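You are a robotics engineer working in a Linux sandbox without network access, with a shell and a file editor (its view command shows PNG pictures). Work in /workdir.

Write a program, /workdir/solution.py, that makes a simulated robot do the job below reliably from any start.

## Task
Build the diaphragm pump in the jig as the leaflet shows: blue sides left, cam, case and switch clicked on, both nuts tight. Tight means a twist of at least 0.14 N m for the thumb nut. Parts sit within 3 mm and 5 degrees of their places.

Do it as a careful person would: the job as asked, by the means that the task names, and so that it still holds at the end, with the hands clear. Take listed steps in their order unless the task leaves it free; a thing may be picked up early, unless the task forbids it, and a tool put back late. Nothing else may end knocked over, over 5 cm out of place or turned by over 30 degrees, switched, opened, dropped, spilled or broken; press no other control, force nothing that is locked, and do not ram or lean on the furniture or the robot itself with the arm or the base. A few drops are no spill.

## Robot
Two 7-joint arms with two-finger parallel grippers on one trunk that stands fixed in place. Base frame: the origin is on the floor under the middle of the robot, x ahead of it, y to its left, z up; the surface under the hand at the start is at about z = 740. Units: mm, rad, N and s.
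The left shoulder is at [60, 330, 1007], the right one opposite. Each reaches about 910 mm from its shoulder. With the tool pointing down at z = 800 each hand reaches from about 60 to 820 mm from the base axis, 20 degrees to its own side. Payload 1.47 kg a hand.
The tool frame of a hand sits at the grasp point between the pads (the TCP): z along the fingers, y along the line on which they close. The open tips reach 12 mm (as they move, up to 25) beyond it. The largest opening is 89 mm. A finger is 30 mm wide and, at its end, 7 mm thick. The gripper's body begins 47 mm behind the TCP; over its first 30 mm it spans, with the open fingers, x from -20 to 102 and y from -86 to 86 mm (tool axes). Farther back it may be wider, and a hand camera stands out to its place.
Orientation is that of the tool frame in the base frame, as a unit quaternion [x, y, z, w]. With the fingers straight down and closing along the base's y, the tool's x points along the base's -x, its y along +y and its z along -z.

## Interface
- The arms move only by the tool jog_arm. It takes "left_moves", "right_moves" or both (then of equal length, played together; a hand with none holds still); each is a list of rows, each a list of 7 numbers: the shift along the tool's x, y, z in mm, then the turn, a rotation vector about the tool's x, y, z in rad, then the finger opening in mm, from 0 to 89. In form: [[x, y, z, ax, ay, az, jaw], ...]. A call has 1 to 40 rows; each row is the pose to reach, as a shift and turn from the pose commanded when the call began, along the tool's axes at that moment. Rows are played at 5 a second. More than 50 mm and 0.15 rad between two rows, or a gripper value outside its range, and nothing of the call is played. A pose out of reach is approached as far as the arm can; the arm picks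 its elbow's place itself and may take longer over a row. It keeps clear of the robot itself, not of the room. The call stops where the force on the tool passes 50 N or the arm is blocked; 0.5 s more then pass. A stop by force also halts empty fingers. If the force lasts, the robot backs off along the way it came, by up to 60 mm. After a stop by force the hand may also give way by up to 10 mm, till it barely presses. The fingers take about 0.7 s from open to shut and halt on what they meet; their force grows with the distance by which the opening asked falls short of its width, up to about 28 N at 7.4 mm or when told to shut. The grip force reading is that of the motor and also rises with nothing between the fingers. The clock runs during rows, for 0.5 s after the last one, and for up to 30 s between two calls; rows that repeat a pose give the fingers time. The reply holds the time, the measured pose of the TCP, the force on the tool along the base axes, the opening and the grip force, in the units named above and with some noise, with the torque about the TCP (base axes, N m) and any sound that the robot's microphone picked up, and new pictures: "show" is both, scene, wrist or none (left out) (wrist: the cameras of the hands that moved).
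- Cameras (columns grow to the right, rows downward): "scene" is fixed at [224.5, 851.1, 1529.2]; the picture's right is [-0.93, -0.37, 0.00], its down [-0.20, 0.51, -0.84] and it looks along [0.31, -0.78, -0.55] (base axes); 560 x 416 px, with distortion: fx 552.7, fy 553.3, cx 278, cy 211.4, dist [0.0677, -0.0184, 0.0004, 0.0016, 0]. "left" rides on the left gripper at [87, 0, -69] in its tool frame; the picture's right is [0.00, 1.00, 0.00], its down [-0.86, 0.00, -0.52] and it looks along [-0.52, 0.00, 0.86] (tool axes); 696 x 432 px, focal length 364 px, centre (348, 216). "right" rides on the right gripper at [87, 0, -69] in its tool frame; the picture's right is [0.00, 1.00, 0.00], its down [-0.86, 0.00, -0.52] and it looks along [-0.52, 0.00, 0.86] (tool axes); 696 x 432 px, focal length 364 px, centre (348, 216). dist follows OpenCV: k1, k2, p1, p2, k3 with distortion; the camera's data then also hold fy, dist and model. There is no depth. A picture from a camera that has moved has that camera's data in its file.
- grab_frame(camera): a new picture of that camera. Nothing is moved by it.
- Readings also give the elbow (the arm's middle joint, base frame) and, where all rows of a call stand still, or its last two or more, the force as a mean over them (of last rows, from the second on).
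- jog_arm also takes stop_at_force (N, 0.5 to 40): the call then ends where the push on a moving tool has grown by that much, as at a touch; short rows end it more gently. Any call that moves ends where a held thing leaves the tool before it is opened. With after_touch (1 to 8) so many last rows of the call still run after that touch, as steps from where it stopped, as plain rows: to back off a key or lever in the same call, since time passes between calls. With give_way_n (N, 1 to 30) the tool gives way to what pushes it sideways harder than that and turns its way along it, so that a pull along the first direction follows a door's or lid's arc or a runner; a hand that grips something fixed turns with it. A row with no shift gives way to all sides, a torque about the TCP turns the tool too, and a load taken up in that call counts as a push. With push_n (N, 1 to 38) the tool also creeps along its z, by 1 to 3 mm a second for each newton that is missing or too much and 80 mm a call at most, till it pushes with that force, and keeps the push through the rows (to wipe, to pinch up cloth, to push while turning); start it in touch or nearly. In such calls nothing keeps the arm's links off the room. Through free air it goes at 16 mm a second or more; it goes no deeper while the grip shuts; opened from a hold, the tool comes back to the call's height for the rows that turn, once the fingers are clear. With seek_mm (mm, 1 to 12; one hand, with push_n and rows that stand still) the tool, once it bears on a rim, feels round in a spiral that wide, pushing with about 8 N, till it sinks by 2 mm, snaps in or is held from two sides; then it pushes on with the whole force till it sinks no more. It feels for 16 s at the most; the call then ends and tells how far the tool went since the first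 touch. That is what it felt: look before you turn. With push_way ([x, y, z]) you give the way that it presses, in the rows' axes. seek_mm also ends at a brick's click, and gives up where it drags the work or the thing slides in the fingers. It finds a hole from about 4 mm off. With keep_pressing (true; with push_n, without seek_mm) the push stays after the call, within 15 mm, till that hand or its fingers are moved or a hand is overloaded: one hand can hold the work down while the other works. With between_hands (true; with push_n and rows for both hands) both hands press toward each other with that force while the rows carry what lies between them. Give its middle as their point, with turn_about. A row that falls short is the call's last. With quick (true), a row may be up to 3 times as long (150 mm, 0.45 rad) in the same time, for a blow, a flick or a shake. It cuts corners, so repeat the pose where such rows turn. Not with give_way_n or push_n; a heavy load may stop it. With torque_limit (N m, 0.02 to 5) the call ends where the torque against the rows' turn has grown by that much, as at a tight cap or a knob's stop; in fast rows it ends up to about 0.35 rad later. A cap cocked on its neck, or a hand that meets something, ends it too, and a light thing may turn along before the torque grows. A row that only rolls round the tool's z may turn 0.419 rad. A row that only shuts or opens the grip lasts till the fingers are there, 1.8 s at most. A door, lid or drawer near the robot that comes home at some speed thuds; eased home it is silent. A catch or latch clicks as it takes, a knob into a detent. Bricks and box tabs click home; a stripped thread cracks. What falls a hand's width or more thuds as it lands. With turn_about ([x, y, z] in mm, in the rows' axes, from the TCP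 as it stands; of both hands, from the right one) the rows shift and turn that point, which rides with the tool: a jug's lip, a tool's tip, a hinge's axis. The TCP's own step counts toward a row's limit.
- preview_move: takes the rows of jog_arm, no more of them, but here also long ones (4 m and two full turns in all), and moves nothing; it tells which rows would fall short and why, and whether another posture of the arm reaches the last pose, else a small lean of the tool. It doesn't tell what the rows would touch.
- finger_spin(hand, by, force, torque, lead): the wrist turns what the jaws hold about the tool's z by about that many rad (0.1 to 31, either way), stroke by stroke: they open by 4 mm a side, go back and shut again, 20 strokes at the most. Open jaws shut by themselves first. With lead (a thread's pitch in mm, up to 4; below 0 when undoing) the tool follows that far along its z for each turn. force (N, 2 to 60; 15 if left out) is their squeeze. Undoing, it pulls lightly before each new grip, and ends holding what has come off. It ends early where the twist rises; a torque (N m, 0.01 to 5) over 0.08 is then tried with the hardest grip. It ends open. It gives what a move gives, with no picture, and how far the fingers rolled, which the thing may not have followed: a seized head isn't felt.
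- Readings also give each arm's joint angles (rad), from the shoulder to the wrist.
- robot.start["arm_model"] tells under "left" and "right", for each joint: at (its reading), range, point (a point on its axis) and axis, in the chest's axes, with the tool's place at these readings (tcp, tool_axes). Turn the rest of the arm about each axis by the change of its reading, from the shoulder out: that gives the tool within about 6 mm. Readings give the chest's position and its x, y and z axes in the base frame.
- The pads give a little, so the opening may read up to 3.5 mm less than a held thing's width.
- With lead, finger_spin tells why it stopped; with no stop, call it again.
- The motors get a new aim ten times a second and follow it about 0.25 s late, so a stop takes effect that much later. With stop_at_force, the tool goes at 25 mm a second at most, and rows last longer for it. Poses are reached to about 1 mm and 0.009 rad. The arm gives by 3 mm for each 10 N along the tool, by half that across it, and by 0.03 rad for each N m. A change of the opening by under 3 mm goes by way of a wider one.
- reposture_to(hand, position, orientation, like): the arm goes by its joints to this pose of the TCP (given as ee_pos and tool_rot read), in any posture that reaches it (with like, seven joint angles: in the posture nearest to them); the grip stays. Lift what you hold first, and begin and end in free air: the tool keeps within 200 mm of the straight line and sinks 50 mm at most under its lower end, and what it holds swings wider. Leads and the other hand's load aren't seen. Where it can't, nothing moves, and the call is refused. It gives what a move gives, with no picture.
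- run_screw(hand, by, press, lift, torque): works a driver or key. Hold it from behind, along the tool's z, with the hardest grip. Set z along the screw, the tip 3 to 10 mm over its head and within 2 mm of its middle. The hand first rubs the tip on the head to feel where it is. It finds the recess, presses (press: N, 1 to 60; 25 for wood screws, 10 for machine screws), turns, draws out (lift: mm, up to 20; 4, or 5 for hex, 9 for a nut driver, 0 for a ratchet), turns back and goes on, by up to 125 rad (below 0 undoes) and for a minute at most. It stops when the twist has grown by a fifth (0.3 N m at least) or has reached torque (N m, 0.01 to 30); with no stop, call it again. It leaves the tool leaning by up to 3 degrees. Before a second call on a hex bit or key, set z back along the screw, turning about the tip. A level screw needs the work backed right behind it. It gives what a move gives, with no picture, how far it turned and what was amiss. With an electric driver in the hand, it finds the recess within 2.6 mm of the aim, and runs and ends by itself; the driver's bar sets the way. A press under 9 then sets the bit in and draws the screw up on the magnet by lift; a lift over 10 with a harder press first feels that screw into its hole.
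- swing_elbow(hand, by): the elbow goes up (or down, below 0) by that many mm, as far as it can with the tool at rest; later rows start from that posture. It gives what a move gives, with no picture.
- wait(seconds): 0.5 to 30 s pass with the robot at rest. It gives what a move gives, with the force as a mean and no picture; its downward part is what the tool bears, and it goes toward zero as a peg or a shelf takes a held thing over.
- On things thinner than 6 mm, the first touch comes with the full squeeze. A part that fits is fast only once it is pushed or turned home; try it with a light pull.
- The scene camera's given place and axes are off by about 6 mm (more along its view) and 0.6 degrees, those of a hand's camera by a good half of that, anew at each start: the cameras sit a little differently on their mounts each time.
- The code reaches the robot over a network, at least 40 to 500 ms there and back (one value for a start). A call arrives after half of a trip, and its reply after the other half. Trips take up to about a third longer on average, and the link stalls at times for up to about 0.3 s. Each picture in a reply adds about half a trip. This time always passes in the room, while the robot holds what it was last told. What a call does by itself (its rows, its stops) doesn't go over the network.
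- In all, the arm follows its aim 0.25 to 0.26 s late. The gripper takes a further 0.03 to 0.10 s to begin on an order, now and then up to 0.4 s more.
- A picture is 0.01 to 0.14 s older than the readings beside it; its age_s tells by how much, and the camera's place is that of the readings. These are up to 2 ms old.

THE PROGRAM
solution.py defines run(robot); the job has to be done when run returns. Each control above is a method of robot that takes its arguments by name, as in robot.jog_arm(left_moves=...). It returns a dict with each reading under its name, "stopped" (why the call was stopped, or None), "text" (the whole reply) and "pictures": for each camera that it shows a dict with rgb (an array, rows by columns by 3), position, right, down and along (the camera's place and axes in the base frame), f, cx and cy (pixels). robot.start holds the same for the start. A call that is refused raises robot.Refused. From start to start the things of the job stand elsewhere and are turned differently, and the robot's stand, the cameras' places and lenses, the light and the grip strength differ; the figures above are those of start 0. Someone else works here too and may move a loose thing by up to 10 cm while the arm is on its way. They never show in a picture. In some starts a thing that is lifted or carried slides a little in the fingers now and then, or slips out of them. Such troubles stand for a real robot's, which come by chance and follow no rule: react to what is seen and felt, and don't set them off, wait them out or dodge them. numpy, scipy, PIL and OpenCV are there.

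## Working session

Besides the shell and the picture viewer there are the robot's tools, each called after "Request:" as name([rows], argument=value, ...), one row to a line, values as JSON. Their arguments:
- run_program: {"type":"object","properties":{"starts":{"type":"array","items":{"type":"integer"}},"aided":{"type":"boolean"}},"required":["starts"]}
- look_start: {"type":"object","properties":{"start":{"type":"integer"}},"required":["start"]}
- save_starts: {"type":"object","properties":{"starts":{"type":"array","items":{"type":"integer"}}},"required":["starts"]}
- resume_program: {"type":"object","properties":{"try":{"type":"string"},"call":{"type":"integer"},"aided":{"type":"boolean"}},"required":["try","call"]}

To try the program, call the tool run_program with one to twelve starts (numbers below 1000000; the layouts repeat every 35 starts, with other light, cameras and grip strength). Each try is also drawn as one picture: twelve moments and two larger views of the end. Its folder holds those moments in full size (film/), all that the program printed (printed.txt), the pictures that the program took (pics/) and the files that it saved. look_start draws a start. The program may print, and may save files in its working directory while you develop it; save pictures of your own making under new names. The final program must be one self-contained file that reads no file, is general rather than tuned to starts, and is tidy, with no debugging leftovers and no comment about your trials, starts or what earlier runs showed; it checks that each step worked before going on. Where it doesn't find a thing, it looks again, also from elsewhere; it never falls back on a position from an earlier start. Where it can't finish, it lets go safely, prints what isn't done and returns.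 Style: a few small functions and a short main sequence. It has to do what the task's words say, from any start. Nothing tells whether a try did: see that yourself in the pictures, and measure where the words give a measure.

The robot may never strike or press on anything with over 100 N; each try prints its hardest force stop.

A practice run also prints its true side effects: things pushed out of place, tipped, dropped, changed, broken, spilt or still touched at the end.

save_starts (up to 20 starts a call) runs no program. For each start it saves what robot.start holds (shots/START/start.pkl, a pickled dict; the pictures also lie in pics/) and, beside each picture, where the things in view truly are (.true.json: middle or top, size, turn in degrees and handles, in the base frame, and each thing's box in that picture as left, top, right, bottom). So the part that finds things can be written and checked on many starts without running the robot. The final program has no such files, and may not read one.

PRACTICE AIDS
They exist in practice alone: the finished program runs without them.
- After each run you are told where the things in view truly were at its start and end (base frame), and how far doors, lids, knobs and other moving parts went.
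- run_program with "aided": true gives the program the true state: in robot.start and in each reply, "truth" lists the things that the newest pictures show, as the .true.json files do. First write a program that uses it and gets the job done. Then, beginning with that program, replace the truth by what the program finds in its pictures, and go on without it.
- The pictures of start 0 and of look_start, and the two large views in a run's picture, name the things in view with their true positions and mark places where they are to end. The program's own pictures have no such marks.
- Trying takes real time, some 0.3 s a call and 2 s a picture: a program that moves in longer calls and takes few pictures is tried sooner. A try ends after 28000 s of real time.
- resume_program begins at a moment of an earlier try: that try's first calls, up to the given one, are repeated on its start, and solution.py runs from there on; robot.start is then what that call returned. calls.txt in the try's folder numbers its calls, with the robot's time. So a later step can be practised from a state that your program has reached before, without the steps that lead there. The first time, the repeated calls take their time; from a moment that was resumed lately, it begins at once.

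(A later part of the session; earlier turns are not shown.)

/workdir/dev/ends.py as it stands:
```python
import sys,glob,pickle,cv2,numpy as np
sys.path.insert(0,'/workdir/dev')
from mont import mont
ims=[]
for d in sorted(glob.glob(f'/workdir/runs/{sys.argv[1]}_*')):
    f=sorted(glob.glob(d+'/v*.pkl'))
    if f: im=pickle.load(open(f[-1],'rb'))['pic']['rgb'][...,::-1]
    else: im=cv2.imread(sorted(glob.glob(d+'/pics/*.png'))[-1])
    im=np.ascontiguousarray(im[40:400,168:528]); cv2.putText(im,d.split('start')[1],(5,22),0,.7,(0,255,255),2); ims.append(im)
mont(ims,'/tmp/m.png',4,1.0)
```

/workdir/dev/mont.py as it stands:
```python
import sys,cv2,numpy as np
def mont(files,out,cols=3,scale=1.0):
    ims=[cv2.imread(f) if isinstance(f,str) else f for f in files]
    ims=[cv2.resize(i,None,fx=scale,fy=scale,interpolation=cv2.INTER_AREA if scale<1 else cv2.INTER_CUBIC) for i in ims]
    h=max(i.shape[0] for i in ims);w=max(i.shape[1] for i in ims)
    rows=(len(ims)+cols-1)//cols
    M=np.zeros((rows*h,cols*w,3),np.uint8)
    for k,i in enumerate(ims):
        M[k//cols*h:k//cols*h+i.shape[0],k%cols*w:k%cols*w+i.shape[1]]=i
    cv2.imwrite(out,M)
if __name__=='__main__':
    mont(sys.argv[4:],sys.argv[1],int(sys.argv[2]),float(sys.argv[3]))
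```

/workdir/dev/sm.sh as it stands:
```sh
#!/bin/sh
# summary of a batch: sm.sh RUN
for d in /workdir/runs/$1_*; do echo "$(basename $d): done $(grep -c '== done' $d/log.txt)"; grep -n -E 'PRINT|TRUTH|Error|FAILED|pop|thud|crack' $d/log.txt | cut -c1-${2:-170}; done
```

Request:
run_program(starts=[124,125,126,127,128,129,130,131,132,133,134,135])

```text
start 124: the program ran to its end; ended at 1524 s after 552 calls; force stops 0; side effects: none; picture: runs/046_start124/film.png
truly, at the start (base frame, mm): large motor middle [732.0, 115.0, 772.0], turned 50.0 degrees; wobble plate middle [494.0, 227.0, 748.0], turned 66.0 degrees; diaphragm holder middle [728.0, 318.0, 747.0], turned -88.0 degrees; valve plate middle [750.0, -152.0, 746.0], turned 146.0 degrees; blue inlet valve middle [578.0, 224.0, 748.0], turned 94.0 degrees; red outlet valve middle [618.0, 25.0, 748.0], turned -69.0 degrees; pump head middle [521.0, -9.0, 751.0], turned -69.0 degrees; brass cam middle [714.0, 167.0, 745.0], turned 54.0 degrees; crank case middle [646.0, 270.0, 775.0], turned -80.0 degrees; thumb nut middle [454.0, 127.0, 747.0], turned 165.0 degrees; thumb nut middle [403.0, 52.0, 747.0], turned 47.0 degrees; pressure switch middle [545.0, -113.0, 753.0], turned 168.0 degrees; piped intake weight middle [657.0, 414.0, 757.0], turned 90.0 degrees
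truly, at the end (base frame, mm): large motor middle [610.0, 125.0, 778.0], turned 87.0 degrees; diaphragm holder middle [610.0, 125.0, 817.0], turned -90.0 degrees; valve plate middle [610.0, 125.0, 830.0], turned -90.0 degrees; pump head middle [610.0, 126.0, 847.0], turned -90.0 degrees; crank case middle [610.0, 125.0, 826.0], turned -90.0 degrees; thumb nut middle [591.0, 145.0, 859.0], turned 108.0 degrees; thumb nut middle [629.0, 106.0, 859.0], turned -8.0 degrees; pressure switch middle [610.0, 126.0, 865.0], turned -102.0 degrees; piped intake weight middle [657.0, 414.0, 757.0], turned 90.0 degrees; short intake tube middle [662.0, 465.0, 760.0]; piped bottle collar middle [693.0, 492.0, 770.0], turned -90.0 degrees; leaded lamp plate middle [717.0, 455.0, 770.0], turned -90.0 degrees; black cell wire middle [686.0, 567.0, 757.0]
Mishap: the fingers missed the blue inlet valve.
The pump is built.

start 125: the program ran to its end; ended at 1689 s after 609 calls; force stops 0; side effects: none; picture: runs/046_start125/film.png
truly, at the start (base frame, mm): large motor middle [448.0, 217.0, 772.0], turned -168.0 degrees; wobble plate middle [533.0, 206.0, 748.0], turned 12.0 degrees; diaphragm holder middle [614.0, 260.0, 747.0], turned 25.0 degrees; valve plate middle [766.0, -173.0, 746.0], turned 162.0 degrees; blue inlet valve middle [611.0, -41.0, 748.0], turned -76.0 degrees; red outlet valve middle [760.0, 28.0, 748.0], turned 134.0 degrees; pump head middle [511.0, 21.0, 751.0], turned -111.0 degrees; brass cam middle [778.0, 160.0, 745.0], turned -153.0 degrees; crank case middle [764.0, 269.0, 775.0], turned -163.0 degrees; thumb nut middle [573.0, 130.0, 747.0], turned -179.0 degrees; thumb nut middle [743.0, -54.0, 747.0], turned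 75.0 degrees; pressure switch middle [522.0, -110.0, 753.0], turned -141.0 degrees; piped intake weight middle [707.0, 364.0, 757.0], turned 90.0 degrees; short intake tube middle [712.0, 415.0, 760.0]; piped bottle collar middle [743.0, 442.0, 770.0], turned -90.0 degrees; leaded lamp plate middle [767.0, 405.0, 770.0], turned -90.0 degrees
truly, at the end (base frame, mm): diaphragm holder middle [660.0, 76.0, 817.0], turned 90.0 degrees; valve plate middle [660.0, 76.0, 830.0], turned -90.0 degrees; pump head middle [660.0, 76.0, 847.0], turned -90.0 degrees; crank case middle [660.0, 75.0, 826.0], turned 90.0 degrees; thumb nut middle [641.0, 94.0, 859.0], turned 42.0 degrees; thumb nut middle [679.0, 56.0, 859.0], turned 42.0 degrees; pressure switch middle [660.0, 76.0, 865.0], turned -52.0 degrees; piped intake weight middle [707.0, 364.0, 757.0], turned 90.0 degrees; short intake tube middle [712.0, 415.0, 760.0]; pump clamp middle [545.0, 690.0, 752.0], turned -90.0 degrees; piped bottle collar middle [743.0, 442.0, 770.0], turned -90.0 degrees; leaded battery cell middle [717.0, 538.0, 765.0], turned -180.0 degrees; red cell wire middle [734.0, 522.0, 757.0]; black cell wire middle [736.0, 517.0, 757.0]; leaded lamp plate middle [767.0, 405.0, 770.0], turned -90.0 degrees; short feed tube middle [769.0, 450.0, 773.0]
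Mishap: a move was stopped in row 9 (left hand): the held thing left the tool.
The pump is built.

start 126: the program ran to its end; ended at 2162 s after 758 calls; force stops 0; side effects: none; picture: runs/046_start126/film.png
truly, at the start (base frame, mm): large motor middle [759.0, -102.0, 772.0], turned -100.0 degrees; wobble plate middle [696.0, 190.0, 748.0], turned -43.0 degrees; diaphragm holder middle [512.0, 108.0, 747.0], turned 41.0 degrees; valve plate middle [411.0, -28.0, 746.0], turned 163.0 degrees; blue inlet valve middle [623.0, 82.0, 748.0], turned -101.0 degrees; red outlet valve middle [678.0, 64.0, 748.0], turned -60.0 degrees; pump head middle [646.0, -303.0, 751.0], turned 174.0 degrees; brass cam middle [677.0, 108.0, 745.0], turned -129.0 degrees; crank case middle [794.0, 143.0, 775.0], turned -171.0 degrees; thumb nut middle [710.0, -114.0, 747.0], turned -113.0 degrees; thumb nut middle [576.0, -75.0, 747.0], turned 24.0 degrees; pressure switch middle [687.0, -175.0, 753.0], turned -86.0 degrees
truly, at the end (base frame, mm): large motor middle [660.0, -25.0, 778.0], turned -90.0 degrees; diaphragm holder middle [661.0, -24.0, 817.0], turned 90.0 degrees; valve plate middle [660.0, -24.0, 830.0], turned -90.0 degrees; blue inlet valve middle [660.0, -14.0, 838.0], turned -124.0 degrees; red outlet valve middle [661.0, -36.0, 838.0], turned 131.0 degrees; pump head middle [661.0, -24.0, 847.0], turned -90.0 degrees; crank case middle [660.0, -25.0, 826.0], turned 90.0 degrees; thumb nut middle [641.0, -6.0, 859.0], turned 10.0 degrees; thumb nut middle [679.0, -44.0, 859.0], turned -70.0 degrees; pressure switch middle [661.0, -24.0, 865.0], turned -75.0 degrees; short intake tube middle [712.0, 314.0, 760.0]; piped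 intake weight middle [707.0, 264.0, 757.0], turned 90.0 degrees; piped bottle collar middle [743.0, 342.0, 770.0], turned -90.0 degrees; leaded pump middle [767.0, 397.0, 770.0], turned -90.0 degrees; short feed tube middle [769.0, 350.0, 773.0]; leaded lamp plate middle [767.0, 305.0, 770.0], turned -90.0 degrees
Mishap: a move was stopped in row 7 (left hand): the held thing left the tool.
Mishap: the cam did not click on.
Mishap: the fingers missed the cam.
Mishap: the cam did not click on.
Mishap: the fingers missed the wobble plate.
The pump is built.

start 127: the program ran to its end; ended at 1445 s after 512 calls; force stops 0; side effects: none; picture: runs/046_start127/film.png
truly, at the start (base frame, mm): large motor middle [695.0, 202.0, 772.0], turned 108.0 degrees; wobble plate middle [448.0, 253.0, 748.0], turned 0.0 degrees; diaphragm holder middle [397.0, 182.0, 747.0], turned 14.0 degrees; valve plate middle [733.0, -23.0, 746.0], turned 14.0 degrees; blue inlet valve middle [561.0, 36.0, 748.0], turned 89.0 degrees; red outlet valve middle [695.0, 76.0, 748.0], turned 74.0 degrees; pump head middle [604.0, -141.0, 751.0], turned 39.0 degrees; brass cam middle [698.0, 283.0, 745.0], turned -85.0 degrees; crank case middle [548.0, 255.0, 775.0], turned 15.0 degrees; thumb nut middle [390.0, 38.0, 747.0], turned -70.0 degrees; thumb nut middle [439.0, 101.0, 747.0], turned 151.0 degrees; pressure switch middle [504.0, -137.0, 753.0], turned 175.0 degrees
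truly, at the end (base frame, mm): diaphragm holder middle [610.0, 125.0, 817.0], turned 90.0 degrees; valve plate middle [610.0, 125.0, 830.0], turned -90.0 degrees; pump head middle [610.0, 125.0, 847.0], turned -91.0 degrees; crank case middle [610.0, 125.0, 826.0], turned 90.0 degrees; thumb nut middle [591.0, 144.0, 859.0], turned -117.0 degrees; thumb nut middle [628.0, 106.0, 859.0], turned 91.0 degrees; pressure switch middle [610.0, 125.0, 865.0], turned -95.0 degrees; piped intake weight middle [657.0, 414.0, 757.0], turned 90.0 degrees; short intake tube middle [662.0, 464.0, 760.0]; piped bottle collar middle [693.0, 492.0, 770.0], turned -90.0 degrees; leaded lamp plate middle [717.0, 455.0, 770.0], turned -90.0 degrees; leaded battery cell middle [667.0, 588.0, 765.0], turned -180.0 degrees; short feed tube middle [719.0, 500.0, 773.0]; black cell wire middle [686.0, 567.0, 757.0]; red cell wire middle [684.0, 572.0, 757.0]; leaded pump middle [717.0, 547.0, 770.0], turned -90.0 degrees
The pump is built.

start 128: the program ran to its end; ended at 1806 s after 682 calls; force stops 0; side effects: none; picture: runs/046_start128/film.png
truly, at the start (base frame, mm): large motor middle [732.0, -91.0, 772.0], turned -170.0 degrees; wobble plate middle [667.0, 229.0, 748.0], turned -114.0 degrees; diaphragm holder middle [456.0, 105.0, 747.0], turned -129.0 degrees; valve plate middle [743.0, -245.0, 746.0], turned -118.0 degrees; blue inlet valve middle [474.0, 188.0, 748.0], turned 152.0 degrees; red outlet valve middle [681.0, -84.0, 748.0], turned 143.0 degrees; pump head middle [647.0, -192.0, 751.0], turned -108.0 degrees; brass cam middle [736.0, 204.0, 745.0], turned 55.0 degrees; crank case middle [658.0, 139.0, 775.0], turned -111.0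 degrees; thumb nut middle [572.0, 49.0, 747.0], turned -25.0 degrees; thumb nut middle [602.0, -88.0, 747.0], turned 155.0 degrees; pressure switch middle [576.0, -192.0, 753.0], turned 157.0 degrees; piped intake weight middle [707.0, 314.0, 757.0], turned 90.0 degrees
truly, at the end (base frame, mm): large motor middle [660.0, 25.0, 778.0], turned -90.0 degrees; diaphragm holder middle [660.0, 25.0, 817.0], turned -90.0 degrees; valve plate middle [660.0, 25.0, 830.0], turned -90.0 degrees; pump head middle [659.0, 25.0, 847.0], turned -90.0 degrees; crank case middle [660.0, 25.0, 826.0], turned -90.0 degrees; thumb nut middle [641.0, 44.0, 859.0], turned -66.0 degrees; thumb nut middle [678.0, 6.0, 859.0], turned 114.0 degrees; pressure switch middle [659.0, 25.0, 865.0], turned 178.0 degrees; pump clamp middle [545.0, 640.0, 752.0], turned -90.0 degrees; short intake tube middle [712.0, 365.0, 760.0]; piped intake weight middle [707.0, 314.0, 757.0], turned 90.0 degrees; leaded battery cell middle [717.0, 488.0, 765.0], turned -180.0 degrees; piped bottle collar middle [743.0, 392.0, 770.0], turned -90.0 degrees; red cell wire middle [734.0, 472.0, 757.0]; black cell wire middle [736.0, 467.0, 757.0]; leaded lamp plate middle [767.0, 355.0, 770.0], turned -90.0 degrees
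Mishap: a move was stopped in row 13 (right hand): the held thing left the tool.
Mishap: the fingers missed the cam.
Mishap: the wobble plate slid in the fingers.
Mishap: a move was stopped in row 19 (left hand): the held thing left the tool.
Mishap: the red outlet valve has been moved.
Mishap: the thumb nut slid in the fingers.
The pump is built.

start 129: the program ran to its end; ended at 1243 s after 526 calls; force stops 0; side effects: none; picture: runs/046_start129/film.png
truly, at the start (base frame, mm): large motor middle [728.0, 64.0, 772.0], turned 133.0 degrees; wobble plate middle [691.0, 0.0, 748.0], turned -97.0 degrees; diaphragm holder middle [594.0, 192.0, 747.0], turned -179.0 degrees; valve plate middle [428.0, 43.0, 746.0], turned -120.0 degrees; blue inlet valve middle [771.0, -65.0, 748.0], turned 54.0 degrees; red outlet valve middle [512.0, 120.0, 748.0], turned -119.0 degrees; pump head middle [686.0, -100.0, 751.0], turned -105.0 degrees; brass cam middle [714.0, 187.0, 745.0], turned 21.0 degrees; crank case middle [706.0, 265.0, 775.0], turned -97.0 degrees; thumb nut middle [563.0, -11.0, 747.0], turned 143.0 degrees; thumb nut middle [613.0, -85.0, 747.0], turned 109.0 degrees; pressure switch middle [574.0, -180.0, 753.0], turned -133.0 degrees; piped intake weight middle [657.0, 364.0, 757.0], turned 90.0 degrees; short intake tube middle [662.0, 415.0, 760.0]
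truly, at the end (base frame, mm): large motor middle [609.0, 75.0, 778.0], turned 90.0 degrees; diaphragm holder middle [609.0, 76.0, 817.0], turned -90.0 degrees; valve plate middle [610.0, 75.0, 830.0], turned -90.0 degrees; pump head middle [609.0, 75.0, 847.0], turned -90.0 degrees; crank case middle [609.0, 75.0, 826.0], turned -90.0 degrees; thumb nut middle [590.0, 94.0, 859.0], turned 83.0 degrees; thumb nut middle [628.0, 56.0, 859.0], turned 60.0 degrees; pressure switch middle [609.0, 75.0, 865.0], turned -110.0 degrees; piped intake weight middle [657.0, 364.0, 757.0], turned 90.0 degrees; short intake tube middle [662.0, 415.0, 760.0]; leaded lamp plate middle [717.0, 405.0, 770.0], turned -90.0 degrees
The pump is built.

start 130: the program ran to its end; ended at 1503 s after 583 calls; force stops 0; side effects: none; picture: runs/046_start130/film.png
truly, at the start (base frame, mm): large motor middle [722.0, 179.0, 772.0], turned -172.0 degrees; wobble plate middle [723.0, 48.0, 748.0], turned -171.0 degrees; diaphragm holder middle [452.0, 159.0, 747.0], turned -87.0 degrees; valve plate middle [667.0, -83.0, 746.0], turned -113.0 degrees; blue inlet valve middle [492.0, -25.0, 748.0], turned -163.0 degrees; red outlet valve middle [484.0, 19.0, 748.0], turned 65.0 degrees; pump head middle [731.0, -202.0, 751.0], turned 13.0 degrees; brass cam middle [722.0, 122.0, 745.0], turned 51.0 degrees; crank case middle [636.0, 154.0, 775.0], turned 119.0 degrees; thumb nut middle [551.0, -178.0, 747.0], turned -146.0 degrees; thumb nut middle [363.0, -67.0, 747.0], turned 175.0 degrees; pressure switch middle [737.0, -131.0, 753.0], turned 16.0 degrees; piped intake weight middle [657.0, 314.0, 757.0], turned 90.0 degrees; short intake tube middle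 [662.0, 365.0, 760.0]; leaded lamp plate middle [717.0, 355.0, 770.0], turned -90.0 degrees; piped bottle collar middle [693.0, 392.0, 770.0], turned -90.0 degrees
truly, at the end (base frame, mm): large motor middle [610.0, 25.0, 778.0], turned -90.0 degrees; diaphragm holder middle [610.0, 26.0, 817.0], turned -89.0 degrees; valve plate middle [610.0, 26.0, 830.0], turned -89.0 degrees; pump head middle [610.0, 26.0, 847.0], turned -89.0 degrees; crank case middle [610.0, 25.0, 826.0], turned 90.0 degrees; thumb nut middle [591.0, 44.0, 859.0], turned -164.0 degrees; thumb nut middle [629.0, 7.0, 859.0], turned 142.0 degrees; pressure switch middle [610.0, 26.0, 865.0], turned 38.0 degrees; short intake tube middle [662.0, 365.0, 760.0]; piped intake weight middle [657.0, 314.0, 757.0], turned 90.0 degrees; leaded battery cell middle [667.0, 488.0, 765.0], turned -180.0 degrees; piped bottle collar middle [693.0, 392.0, 770.0], turned -90.0 degrees; red cell wire middle [684.0, 472.0, 757.0]; black cell wire middle [686.0, 467.0, 757.0]; short feed tube middle [719.0, 400.0, 773.0]; leaded lamp plate middle [717.0, 355.0, 770.0], turned -90.0 degrees
Mishap: the fingers missed the wobble plate.
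Mishap: the pump head has been moved.
Mishap: the pump head has been moved.
The pump is built.

start 131: the program ran to its end; ended at 1411 s after 549 calls; force stops 0; side effects: none; picture: runs/046_start131/film.png
truly, at the start (base frame, mm): large motor middle [823.0, 340.0, 772.0], turned 179.0 degrees; wobble plate middle [541.0, 152.0, 748.0], turned -165.0 degrees; diaphragm holder middle [464.0, 142.0, 747.0], turned -75.0 degrees; valve plate middle [617.0, -51.0, 746.0], turned 32.0 degrees; blue inlet valve middle [578.0, 90.0, 748.0], turned -93.0 degrees; red outlet valve middle [746.0, 175.0, 748.0], turned -16.0 degrees; pump head middle [513.0, 4.0, 751.0], turned -16.0 degrees; brass cam middle [728.0, 236.0, 745.0], turned -166.0 degrees; crank case middle [591.0, 276.0, 775.0], turned -117.0 degrees; thumb nut middle [712.0, -20.0, 747.0], turned 21.0 degrees; thumb nut middle [745.0, 71.0, 747.0], turned 95.0 degrees; pressure switch middle [631.0, -132.0, 753.0], turned -97.0 degrees
truly, at the end (base frame, mm): diaphragm holder middle [661.0, 125.0, 817.0], turned -90.0 degrees; valve plate middle [661.0, 125.0, 830.0], turned -90.0 degrees; pump head middle [661.0, 125.0, 847.0], turned -90.0 degrees; crank case middle [660.0, 125.0, 826.0], turned -90.0 degrees; thumb nut middle [641.0, 144.0, 859.0], turned 47.0 degrees; thumb nut middle [679.0, 106.0, 859.0], turned 108.0 degrees; pressure switch middle [661.0, 125.0, 865.0], turned 11.0 degrees; piped intake weight middle [707.0, 414.0, 757.0], turned 90.0 degrees; short intake tube middle [712.0, 464.0, 760.0]; piped bottle collar middle [743.0, 492.0, 770.0], turned -90.0 degrees; leaded lamp plate middle [767.0, 455.0, 770.0], turned -90.0 degrees; pump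 clamp middle [545.0, 740.0, 752.0], turned -90.0 degrees; leaded battery cell middle [717.0, 588.0, 765.0], turned -180.0 degrees; black cell wire middle [736.0, 567.0, 757.0]; short feed tube middle [769.0, 500.0, 773.0]; red cell wire middle [734.0, 572.0, 757.0]
The pump is built.

start 132: the program ran to its end; ended at 1263 s after 506 calls; force stops 0; side effects: none; picture: runs/046_start132/film.png
truly, at the start (base frame, mm): large motor middle [645.0, 150.0, 772.0], turned -133.0 degrees; wobble plate middle [773.0, 230.0, 748.0], turned -166.0 degrees; diaphragm holder middle [496.0, 73.0, 747.0], turned -7.0 degrees; valve plate middle [646.0, -101.0, 746.0], turned -76.0 degrees; blue inlet valve middle [464.0, 153.0, 748.0], turned 6.0 degrees; red outlet valve middle [537.0, -203.0, 748.0], turned 169.0 degrees; pump head middle [718.0, 56.0, 751.0], turned -64.0 degrees; brass cam middle [732.0, 178.0, 745.0], turned 76.0 degrees; crank case middle [665.0, 233.0, 775.0], turned 140.0 degrees; thumb nut middle [506.0, -82.0, 747.0], turned -8.0 degrees; thumb nut middle [550.0, -117.0, 747.0], turned 84.0 degrees; pressure switch middle [505.0, -126.0, 753.0], turned 19.0 degrees
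truly, at the end (base frame, mm): large motor middle [610.0, 25.0, 778.0], turned -90.0 degrees; diaphragm holder middle [610.0, 24.0, 817.0], turned -89.0 degrees; valve plate middle [610.0, 25.0, 830.0], turned -89.0 degrees; pump head middle [610.0, 25.0, 847.0], turned -89.0 degrees; crank case middle [610.0, 25.0, 826.0], turned 90.0 degrees; thumb nut middle [591.0, 44.0, 859.0], turned -73.0 degrees; thumb nut middle [629.0, 6.0, 859.0], turned 65.0 degrees; pressure switch middle [610.0, 25.0, 865.0], turned 31.0 degrees; pump clamp middle [495.0, 640.0, 752.0], turned -90.0 degrees; short intake tube middle [662.0, 365.0, 760.0]; piped intake weight middle [657.0, 314.0, 757.0], turned 90.0 degrees; leaded battery cell middle [667.0, 488.0, 765.0], turned -180.0 degrees; piped bottle collar middle [693.0, 392.0, 770.0], turned -90.0 degrees; red cell wire middle [684.0, 472.0, 757.0]; black cell wire middle [686.0, 467.0, 757.0]; short feed tube middle [719.0, 400.0, 773.0]
The pump is built.

start 133: the program ran to its end; ended at 1674 s after 578 calls; force stops 0; side effects: none; picture: runs/046_start133/film.png
truly, at the start (base frame, mm): large motor middle [352.0, 185.0, 772.0], turned -135.0 degrees; wobble plate middle [649.0, 156.0, 748.0], turned -22.0 degrees; diaphragm holder middle [367.0, 76.0, 747.0], turned -2.0 degrees; valve plate middle [712.0, -45.0, 746.0], turned -25.0 degrees; blue inlet valve middle [426.0, 26.0, 748.0], turned -167.0 degrees; red outlet valve middle [512.0, -18.0, 748.0], turned 160.0 degrees; pump head middle [556.0, -116.0, 751.0], turned 110.0 degrees; brass cam middle [703.0, 135.0, 745.0], turned 167.0 degrees; crank case middle [612.0, 261.0, 775.0], turned -48.0 degrees; thumb nut middle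 [475.0, 19.0, 747.0], turned -96.0 degrees; thumb nut middle [451.0, -72.0, 747.0], turned -67.0 degrees; pressure switch middle [631.0, -139.0, 753.0], turned 176.0 degrees; piped intake weight middle [657.0, 364.0, 757.0], turned 90.0 degrees; short intake tube middle [662.0, 415.0, 760.0]; leaded lamp plate middle [717.0, 405.0, 770.0], turned -90.0 degrees; piped bottle collar middle [693.0, 442.0, 770.0], turned -90.0 degrees
truly, at the end (base frame, mm): large motor middle [610.0, 76.0, 778.0], turned -89.0 degrees; diaphragm holder middle [610.0, 75.0, 817.0], turned 90.0 degrees; valve plate middle [610.0, 75.0, 830.0], turned -90.0 degrees; pump head middle [610.0, 76.0, 847.0], turned -90.0 degrees; crank case middle [610.0, 76.0, 826.0], turned -90.0 degrees; thumb nut middle [591.0, 95.0, 859.0], turned -138.0 degrees; thumb nut middle [629.0, 57.0, 859.0], turned -119.0 degrees; pressure switch middle [610.0, 76.0, 865.0], turned -161.0 degrees; piped intake weight middle [657.0, 364.0, 757.0], turned 90.0 degrees; short intake tube middle [662.0, 415.0, 760.0]; piped bottle collar middle [693.0, 442.0, 770.0], turned -90.0 degrees; leaded lamp plate middle [717.0, 405.0, 770.0], turned -90.0 degrees
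Mishap: the fingers missed the blue inlet valve.
The pump is built.

start 134: the program ran to its end; ended at 1620 s after 608 calls; force stops 0; side effects: none; picture: runs/046_start134/film.png
truly, at the start (base frame, mm): large motor middle [689.0, 107.0, 772.0], turned 70.0 degrees; wobble plate middle [554.0, 33.0, 748.0], turned 147.0 degrees; diaphragm holder middle [481.0, 6.0, 747.0], turned 99.0 degrees; valve plate middle [767.0, 42.0, 746.0], turned 121.0 degrees; blue inlet valve middle [771.0, -21.0, 748.0], turned -53.0 degrees; red outlet valve middle [751.0, -110.0, 748.0], turned 91.0 degrees; pump head middle [695.0, -241.0, 751.0], turned -144.0 degrees; brass cam middle [753.0, 117.0, 745.0], turned 127.0 degrees; crank case middle [578.0, 134.0, 775.0], turned -15.0 degrees; thumb nut middle [637.0, -150.0, 747.0], turned -58.0 degrees; thumb nut middle [520.0, -134.0, 747.0], turned 116.0 degrees; pressure switch middle [591.0, -181.0, 753.0], turned -53.0 degrees; piped intake weight middle [707.0, 264.0, 757.0], turned 90.0 degrees; short intake tube middle [712.0, 315.0, 760.0]
truly, at the end (base frame, mm): large motor middle [660.0, -25.0, 778.0], turned 91.0 degrees; diaphragm holder middle [661.0, -25.0, 817.0], turned 90.0 degrees; valve plate middle [661.0, -25.0, 830.0], turned -90.0 degrees; blue inlet valve middle [660.0, -15.0, 838.0], turned -127.0 degrees; pump head middle [661.0, -25.0, 847.0], turned -90.0 degrees; crank case middle [660.0, -25.0, 826.0], turned -90.0 degrees; thumb nut middle [641.0, -6.0, 859.0], turned -77.0 degrees; thumb nut middle [679.0, -44.0, 859.0], turned 95.0 degrees; pressure switch middle [661.0, -25.0, 865.0], turned -31.0 degrees; piped intake weight middle [707.0, 264.0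, 757.0], turned 90.0 degrees; leaded lamp plate middle [767.0, 305.0, 770.0], turned -90.0 degrees
The pump is built.

start 135: the program ran to its end; ended at 1632 s after 633 calls; force stops 0; side effects: none; picture: runs/046_start135/film.png
truly, at the start (base frame, mm): large motor middle [568.0, 56.0, 772.0], turned -136.0 degrees; wobble plate middle [781.0, 103.0, 748.0], turned 58.0 degrees; diaphragm holder middle [476.0, -40.0, 747.0], turned 36.0 degrees; valve plate middle [772.0, -53.0, 746.0], turned -166.0 degrees; blue inlet valve middle [533.0, 127.0, 748.0], turned 60.0 degrees; red outlet valve middle [620.0, -213.0, 748.0], turned -66.0 degrees; pump head middle [722.0, -162.0, 751.0], turned 174.0 degrees; brass cam middle [718.0, 181.0, 745.0], turned -154.0 degrees; crank case middle [622.0, 251.0, 775.0], turned -47.0 degrees; thumb nut middle [571.0, -52.0, 747.0], turned -21.0 degrees; thumb nut middle [653.0, -75.0, 747.0], turned 9.0 degrees; pressure switch middle [600.0, -162.0, 753.0], turned -87.0 degrees
truly, at the end (base frame, mm): large motor middle [660.0, 76.0, 778.0], turned -90.0 degrees; diaphragm holder middle [660.0, 76.0, 817.0], turned 90.0 degrees; valve plate middle [661.0, 76.0, 830.0], turned -90.0 degrees; pump head middle [661.0, 76.0, 847.0], turned -90.0 degrees; crank case middle [660.0, 76.0, 826.0], turned -90.0 degrees; thumb nut middle [641.0, 95.0, 859.0], turned -72.0 degrees; thumb nut middle [679.0, 57.0, 859.0], turned -24.0 degrees; pressure switch middle [661.0, 76.0, 865.0], turned 25.0 degrees; piped intake weight middle [707.0, 364.0, 757.0], turned 90.0 degrees; short intake tube middle [712.0, 415.0, 760.0]; leaded lamp plate middle [767.0, 405.0, 770.0], turned -90.0 degrees
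The pump is built.
```

```bash
cd /workdir; sh dev/sm.sh 046 200; grep -h 'true up' runs/046_*/log.txt; python dev/ends.py 046
```

```text
046_start124: done 12
168:PRINT Mishap: the fingers missed the blue inlet valve.
365:PRINT The pump is built.
046_start125: done 12
223:   #353 t772 jog_arm left {} pos [601.  112.9 904.3] F [-1.8 -2.1 -0.2] T [ 0.1  -0.05  0.  ] w 10.3 g 0.1 | heard: thud stopped in row 9 (left hand): the held thing left the tool
224:TRAVEL FAILED left goal [640.65  94.38 898.12] roll 1.17311396960935 tilt 0.0011060513231228655 at [601.  112.9 904.3] 1.3919701378983342 0.007211500396381073 joints [-0.642, 1.211, 1.333, 1.813, 
225:PRINT Mishap: a move was stopped in row 9 (left hand): the held thing left the tool.
367:PRINT The pump is built.
046_start126: done 12
63:TRAVEL FAILED left goal [660.18 -24.63 842.54] roll 1.315595203503726 tilt 0.0035330042528694343 at [666.1  35.5 850.6] 1.4109790283345798 0.007213632575137509 joints [-0.36, 1.578, 1.602, 1.248, -
64:PRINT Mishap: a move was stopped in row 7 (left hand): the held thing left the tool.
88:PRINT Mishap: the cam did not click on.
109:PRINT Mishap: the fingers missed the cam.
153:PRINT Mishap: the cam did not click on.
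231:PRINT Mishap: the fingers missed the wobble plate.
448:PRINT The pump is built.
046_start127: done 12
326:PRINT The pump is built.
046_start128: done 12
38:TRAVEL FAILED right goal [660.11  24.63 829.97] roll 2.103957822509641 tilt 0.0014215548415752962 at [707.5 -52.4 878.5] 0.8278608240762692 0.0019994155896000403 joints [-0.03, 1.569, 1.73, 0.696, 
39:PRINT Mishap: a move was stopped in row 13 (right hand): the held thing left the tool.
85:PRINT Mishap: the fingers missed the cam.
136:PRINT Mishap: the wobble plate slid in the fingers.
137:   #247 t564 jog_arm left {} pos [666.9 227.8 905.1] F [ 1.6 -0.1 -1.1] T [0.05 0.05 0.02] w 22.1 g 0.0 | heard: thud stopped in row 19 (left hand): the held thing left the tool
138:TRAVEL FAILED left goal [667.13 229.89 794.35] roll 1.5422377555550026 tilt 0.005486286580487937 at [666.9 227.8 905.1] 1.5451700193213833 0.006323016906719105 joints [-0.134, 1.276, 1.368, 1.093,
139:PRINT Mishap: a move was stopped in row 19 (left hand): the held thing left the tool.
223:PRINT Mishap: the red outlet valve has been moved.
346:PRINT Mishap: the thumb nut slid in the fingers.
417:PRINT The pump is built.
046_start129: done 12
323:PRINT The pump is built.
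046_start130: done 12
96:PRINT Mishap: the fingers missed the wobble plate.
204:PRINT Mishap: the pump head has been moved.
215:PRINT Mishap: the pump head has been moved.
363:PRINT The pump is built.
046_start131: done 12
337:PRINT The pump is built.
046_start132: done 12
316:PRINT The pump is built.
046_start133: done 12
142:PRINT Mishap: the fingers missed the blue inlet valve.
380:PRINT The pump is built.
046_start134: done 12
393:PRINT The pump is built.
046_start135: done 12
412:PRINT The pump is built.
[600] true up 70.8 [1.1, 0.2, -0.6] [0.01, -0.17, 0.02]
[749] true up 71.0 [0.0, -0.3, 2.7] [0.04, -0.02, -0.04]
[503] true up 70.8 [-0.2, 0.1, 0.4] [-0.08, 0.0, -0.04]
[673] true up 70.9 [-0.1, 0.0, -0.7] [-0.02, 0.08, 0.01]
[517] true up 70.7 [0.1, 0.3, -0.2] [-0.02, 0.03, -0.01]
[574] true up 70.9 [0.5, 0.6, 0.6] [0.0, 0.03, -0.02]
[540] true up 70.8 [-0.4, -1.2, -0.2] [0.0, 0.02, -0.01]
[497] true up 70.9 [-0.6, -0.2, 0.2] [0.0, -0.01, -0.01]
[569] true up 70.7 [-0.1, -0.3, 0.0] [-0.13, 0.07, -0.02]
[599] true up 70.8 [0.5, 0.0, -1.1] [0.05, -0.01, 0.06]
[624] true up 71.3 [1.1, -0.1, -0.1] [0.01, -0.02, 0.01]
```

View /tmp/m.png

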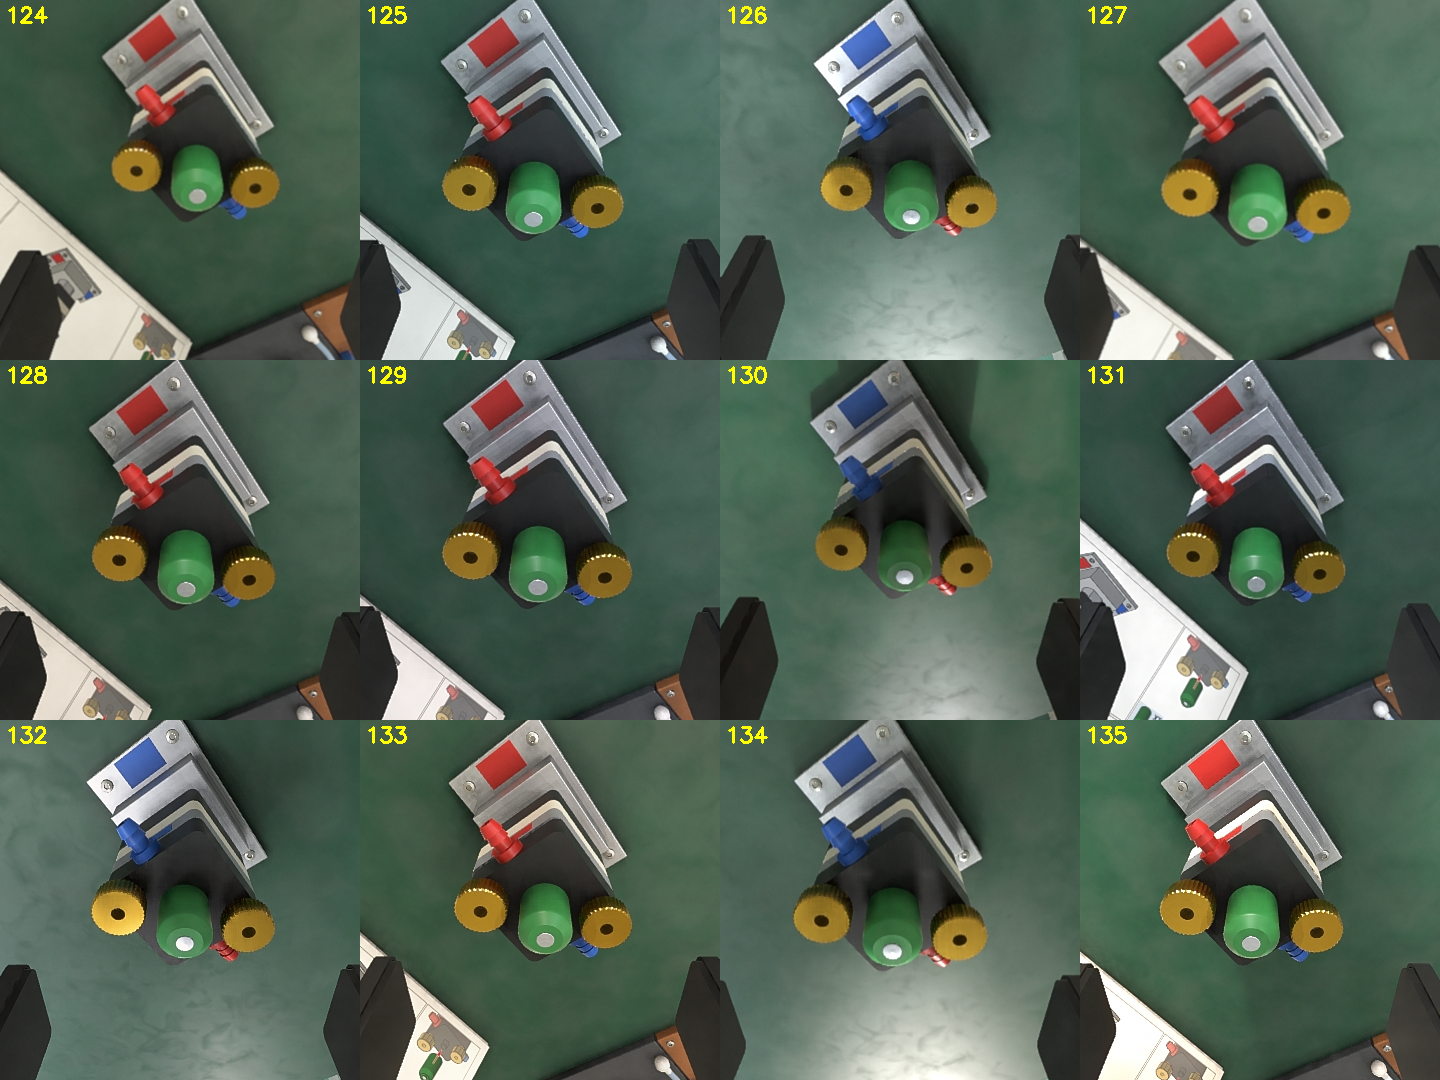

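```bash
cd /workdir; f(){ echo "=== $1"; sed -n "$2,$3p" runs/046_start$1/log.txt | grep -v '^   view' | cut -c1-190; }; f 124 158 185; f 133 132 160; f 130 86 112; f 130 198 228; f 126 220 245
```

```text
=== 124
[264] inspect [-0.03 -0.73  0.86 -0.31  0.01  7.62] 0.66
[264] pump [-0.04 -0.72  0.85 -0.35  0.05  7.59] 0.66
== done valve plate, cpu 4
== saved step6 at call 264
[264] plan blue inlet valve left [577.9  224.51   0.39] roll 1.27 lean 0.0 cost 0.54 goal False
[267] hover [-0.07 -0.06 -0.   -0.    0.   -0.  ] [0.71, 0.67]
   #268 t604 jog_arm left {'stop_at_force': 6} pos [583.3 234.5 790.7] F [-0.9 -0.7  0.5] T [ 0.01  0.02 -0.01] w 27.0 g 0.0 | 
   #269 t606 jog_arm left {'stop_at_force': 6} pos [582.5 233.8 774.1] F [-0.3 -0.3  0.9] T [0.02 0.02 0.01] w 27.0 g 0.0 | 
PRINT Mishap: the fingers missed the blue inlet valve.
[285] study upright [594.67 277.18 739.98   0.    -0.     0.  ] 0.52
[285] plan blue inlet valve left [594.67 277.18   0.79] roll 1.56 lean 0.0 cost 0.51 goal False
[288] hover [ 0.44  0.26 -0.   -0.    0.    0.  ] [0.83, 0.79]
   #289 t657 jog_arm left {'stop_at_force': 6} pos [595.5 288.3 789.6] F [-0.4  0.2 -0.8] T [ 0.   -0.04 -0.05] w 26.7 g 0.0 | 
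   #290 t658 jog_arm left {'stop_at_force': 6} pos [595.8 288.5 773.5] F [0.4 0.4 0.6] T [-0.01  0.01  0.05] w 26.7 g 0.1 | 
[293] taken [ 0.45  0.42  0.08  0.   -0.   -0.  ] 0.86 14.1
[296] carried 0 0.86 14.1
   #301 t676 jog_arm left {'stop_at_force': 4} pos [616.3 141.7 869.2] F [-0.2  0.5  0.2] T [-0.02 -0.02 -0.01] w 13.7 g 28.2 | stopped in row 3 (left hand): the force on the tool changed by
[301] gap [-0.45 -0.79  5.7   0.    0.    0.  ] 0
   #302 t678 jog_arm left {'push_n': 7} pos [616.4 141.6 869.1] F [-0.7  1.9  6.8] T [-0.04  0.12 -0.04] w 13.7 g 28.0 | 
=== 133
[233] inspect [ 0.81 -0.62  0.11 -0.44 -1.13 -0.02] 0.61
[233] pump [ 0.82 -0.6   0.11 -0.37 -1.25  0.  ] 0.62
== done valve plate, cpu 2
== saved step6 at call 233
[233] plan blue inlet valve left [426.15  25.86   0.39] roll 1.76 lean 0.0 cost 0.57 goal False
[237] hover [-0.17 -0.41  0.    0.   -0.    0.  ] [0.75, 0.88]
   #238 t563 jog_arm left {'stop_at_force': 6} pos [431.9  35.2 790.7] F [-0.5 -0.2 -0.8] T [ 0.01 -0.02 -0.02] w 27.3 g 0.0 | 
   #239 t566 jog_arm left {'stop_at_force': 6} pos [430.9  34.9 774.5] F [-0.5  1.  -0.2] T [0.02 0.01 0.01] w 27.3 g 0.0 | 
PRINT Mishap: the fingers missed the blue inlet valve.
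[255] study upright [492.96  99.37 739.78   0.     0.    -0.  ] 0.68
[255] plan blue inlet valve left [492.96  99.37   0.39] roll 1.56 lean 0.0 cost 0.53 goal False
[258] hover [ 0.26 -0.41  0.    0.   -0.    0.  ] [0.79, 0.96]
   #259 t620 jog_arm left {'stop_at_force': 6} pos [498.4 109.1 789.8] F [-0.7 -0.8 -0.3] T [0.02 0.02 0.03] w 27.2 g 0.1 | 
   #260 t622 jog_arm left {'stop_at_force': 6} pos [498.  109.4 773.9] F [-0.4 -1.  -0.2] T [-0.03  0.    0.01] w 27.2 g 0.1 | 
[263] taken [-0.24  0.29  0.06  0.   -0.    0.  ] 0.88 13.4
[266] carried 0 0.85 13.4
   #271 t639 jog_arm left {'stop_at_force': 4} pos [619.3  91.7 863.9] F [0.2 0.8 1.1] T [ 0.03 -0.02  0.  ] w 13.4 g 23.8 | 
[271] gap [-0.04 -1.2  -0.01  0.    0.    0.  ] 0
[271] gap [-0.04 -1.2  -0.01  0.    0.    0.  ] 0
=== 130
   #163 t343 jog_arm left {'stop_at_force': 6} pos [724.3  47.5 791.1] F [0.3 0.9 0. ] T [ 0.   -0.02  0.03] w 46.7 g 0.1 | 
   #164 t345 jog_arm left {'stop_at_force': 6} pos [724.   47.  773.5] F [ 0.1  0.2 -0.1] T [0.   0.05 0.04] w 46.7 g 0.0 | 
[167] taken [-0.38  0.52 -0.02 -0.    0.   -0.  ] 0.63 33.7
   #169 t356 jog_arm left {'stop_at_force': 3} pos [391.2  25.3 773.5] F [-0.4 -0.6  0.2] T [ 0.02 -0.01  0.  ] w 33.7 g 21.8 | stopped in row 7 (left hand): the force on the tool changed by
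[172] plan wobble plate right [390.11  25.     0.05] roll 1.56 lean 0.0 cost 0.62 goal False
[176] hover [ 0.76  0.94 -0.01  0.    0.    0.  ] [0.67, 0.6]
   #177 t379 jog_arm right {'stop_at_force': 6} pos [391.   26.2 792.4] F [ 0.9 -0.6  0.3] T [-0.04  0.01  0.  ] w 47.0 g 0.1 | 
   #178 t381 jog_arm right {'stop_at_force': 6} pos [391.4  25.5 775.3] F [-0.7 -0.1 -0.7] T [-0.01 -0.01  0.01] w 47.0 g 0.1 | 
PRINT Mishap: the fingers missed the wobble plate.
[197] study upright [328.74  25.51 739.89   0.    -0.     0.  ] 0.49
[197] plan wobble plate right [328.74  25.51   0.2 ] roll 1.51 lean 0.0 cost 0.62 goal False
[202] hover [-0.49  0.23 -0.02  0.    0.    0.  ] [0.69, 0.67]
   #203 t443 jog_arm right {'stop_at_force': 6} pos [329.3  26.  791.4] F [ 0.4 -0.2  0.5] T [0.02 0.   0.01] w 47.1 g 0.0 | 
   #204 t445 jog_arm right {'stop_at_force': 6} pos [327.6  26.6 774.6] F [-0.6  0.5  0.2] T [ 0.01 -0.01 -0.02] w 47.1 g 0.1 | 
[209] taken [ 0.65 -0.41  0.07 -0.    0.   -0.  ] 0.9 33.9
[212] carried 0 0.74 33.9
   #214 t460 jog_arm right {'stop_at_force': 4} pos [610.6  26.5 839.1] F [-1.6 -0.4  1.6] T [-0.01  0.05 -0.03] w 33.9 g 21.8 | 
[214] gap [ 0.94 -0.02  0.37 -0.    0.    0.  ] 0
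=== 130
[329] taken [ 0.65  0.27 -0.31  0.   -0.    0.  ] 0.95 51.9
   #331 t690 jog_arm right {'stop_at_force': 3} pos [351.6  59.  766. ] F [0.  0.7 0.1] T [-0.02  0.02  0.01] w 51.9 g 22.4 | stopped in row 7 (right hand): the force on the tool changed by 
[334] plan pump head left [370.11  45.     2.5 ] roll 4.81 lean 0.0 cost 1.3 goal False
TWISTED left [-1.251, -0.134, 1.995, 2.393, 0.192, 0.703, 1.529] [370.11  45.   835.61] 4.81 0.0
[339] hover [-1.59 -0.58 -0.01 -0.    0.    0.01] [0.23]
PRINT Mishap: the pump head has been moved.
[354] study upright [371.17  44.24 739.8   -0.    -0.     2.5 ] 0.35
[354] blot [370.  44. 740.] 0.41
[354] study fallen [371.08  43.71 740.23] [ 0.01 -0.01  1.  ] 0.71 False
[354] plan pump head left [371.17  44.24   2.5 ] roll 4.81 lean 0.0 cost 1.3 goal False
[357] hover [ 0.08 -0.52 -0.01  0.    0.   -0.  ] [0.27]
PRINT Mishap: the pump head has been moved.
[371] study upright [370.76  43.93 739.86   0.    -0.     2.51] 0.32
[371] blot [372.  44. 740.] 0.41
[371] study fallen [371.99  44.31 740.3 ] [0.01 0.01 1.  ] 0.71 False
[371] plan pump head left [370.76  43.93   2.51] roll 4.82 lean 0.0 cost 1.31 goal False
[374] hover [-0.74 -0.81 -0.02 -0.    0.   -0.01] [0.35, 0.38]
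   #375 t810 jog_arm left {'stop_at_force': 6} pos [371.6  44.8 781.7] F [ 0.  -0.3  0.4] T [ 0.01  0.   -0.03] w 64.7 g 0.0 | 
   #376 t812 jog_arm left {'stop_at_force': 6} pos [371.6  43.2 765.7] F [-0.6 -0.1 -0.6] T [0.01 0.   0.  ] w 64.7 g 0.0 | 
=== 126
[427] inspect [ 0.44  0.01 -0.41  0.33 -0.19 -0.27] 0.84
[427] pump [ 0.45  0.   -0.41  0.29 -0.22 -0.3 ] 0.85
== done crank case, cpu 3
== saved step3 at call 427
[427] plan wobble plate left [696.38 190.05  -0.98] roll 1.59 lean 0.0 cost 1.87 goal False
[431] hover [-0.46  0.61  0.04  0.    0.   -0.  ] [0.75]
   #432 t1144 jog_arm left {'stop_at_force': 6} pos [696.3 191.  790.9] F [1.1 0.  0.1] T [0.02 0.01 0.  ] w 47.2 g 0.0 | 
   #433 t1146 jog_arm left {'stop_at_force': 6} pos [696.  191.1 773.6] F [0.4 0.9 0.4] T [ 0.    0.01 -0.01] w 47.2 g 0.1 | 
PRINT Mishap: the fingers missed the wobble plate.
[451] study upright [611.64 150.21 740.39   0.     0.    -0.  ] 0.52
[451] plan wobble plate left [611.64 150.21  -1.18] roll 1.49 lean 0.0 cost 1.72 goal False
[455] hover [-0.78  0.31  0.03  0.    0.    0.  ] [0.69, 0.71]
   #456 t1203 jog_arm left {'stop_at_force': 6} pos [611.4 151.2 790.8] F [ 0.5  0.3 -0.2] T [0.01 0.   0.02] w 47.3 g 0.0 | 
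   #457 t1205 jog_arm left {'stop_at_force': 6} pos [611.8 151.  774.5] F [-0.4  0.2  0.4] T [0.03 0.02 0.  ] w 47.3 g 0.0 | 
[460] taken [-0.16  0.44  0.22  0.01  0.01 -0.  ] 0.76 33.4
[463] carried 0 0.73 33.4
```

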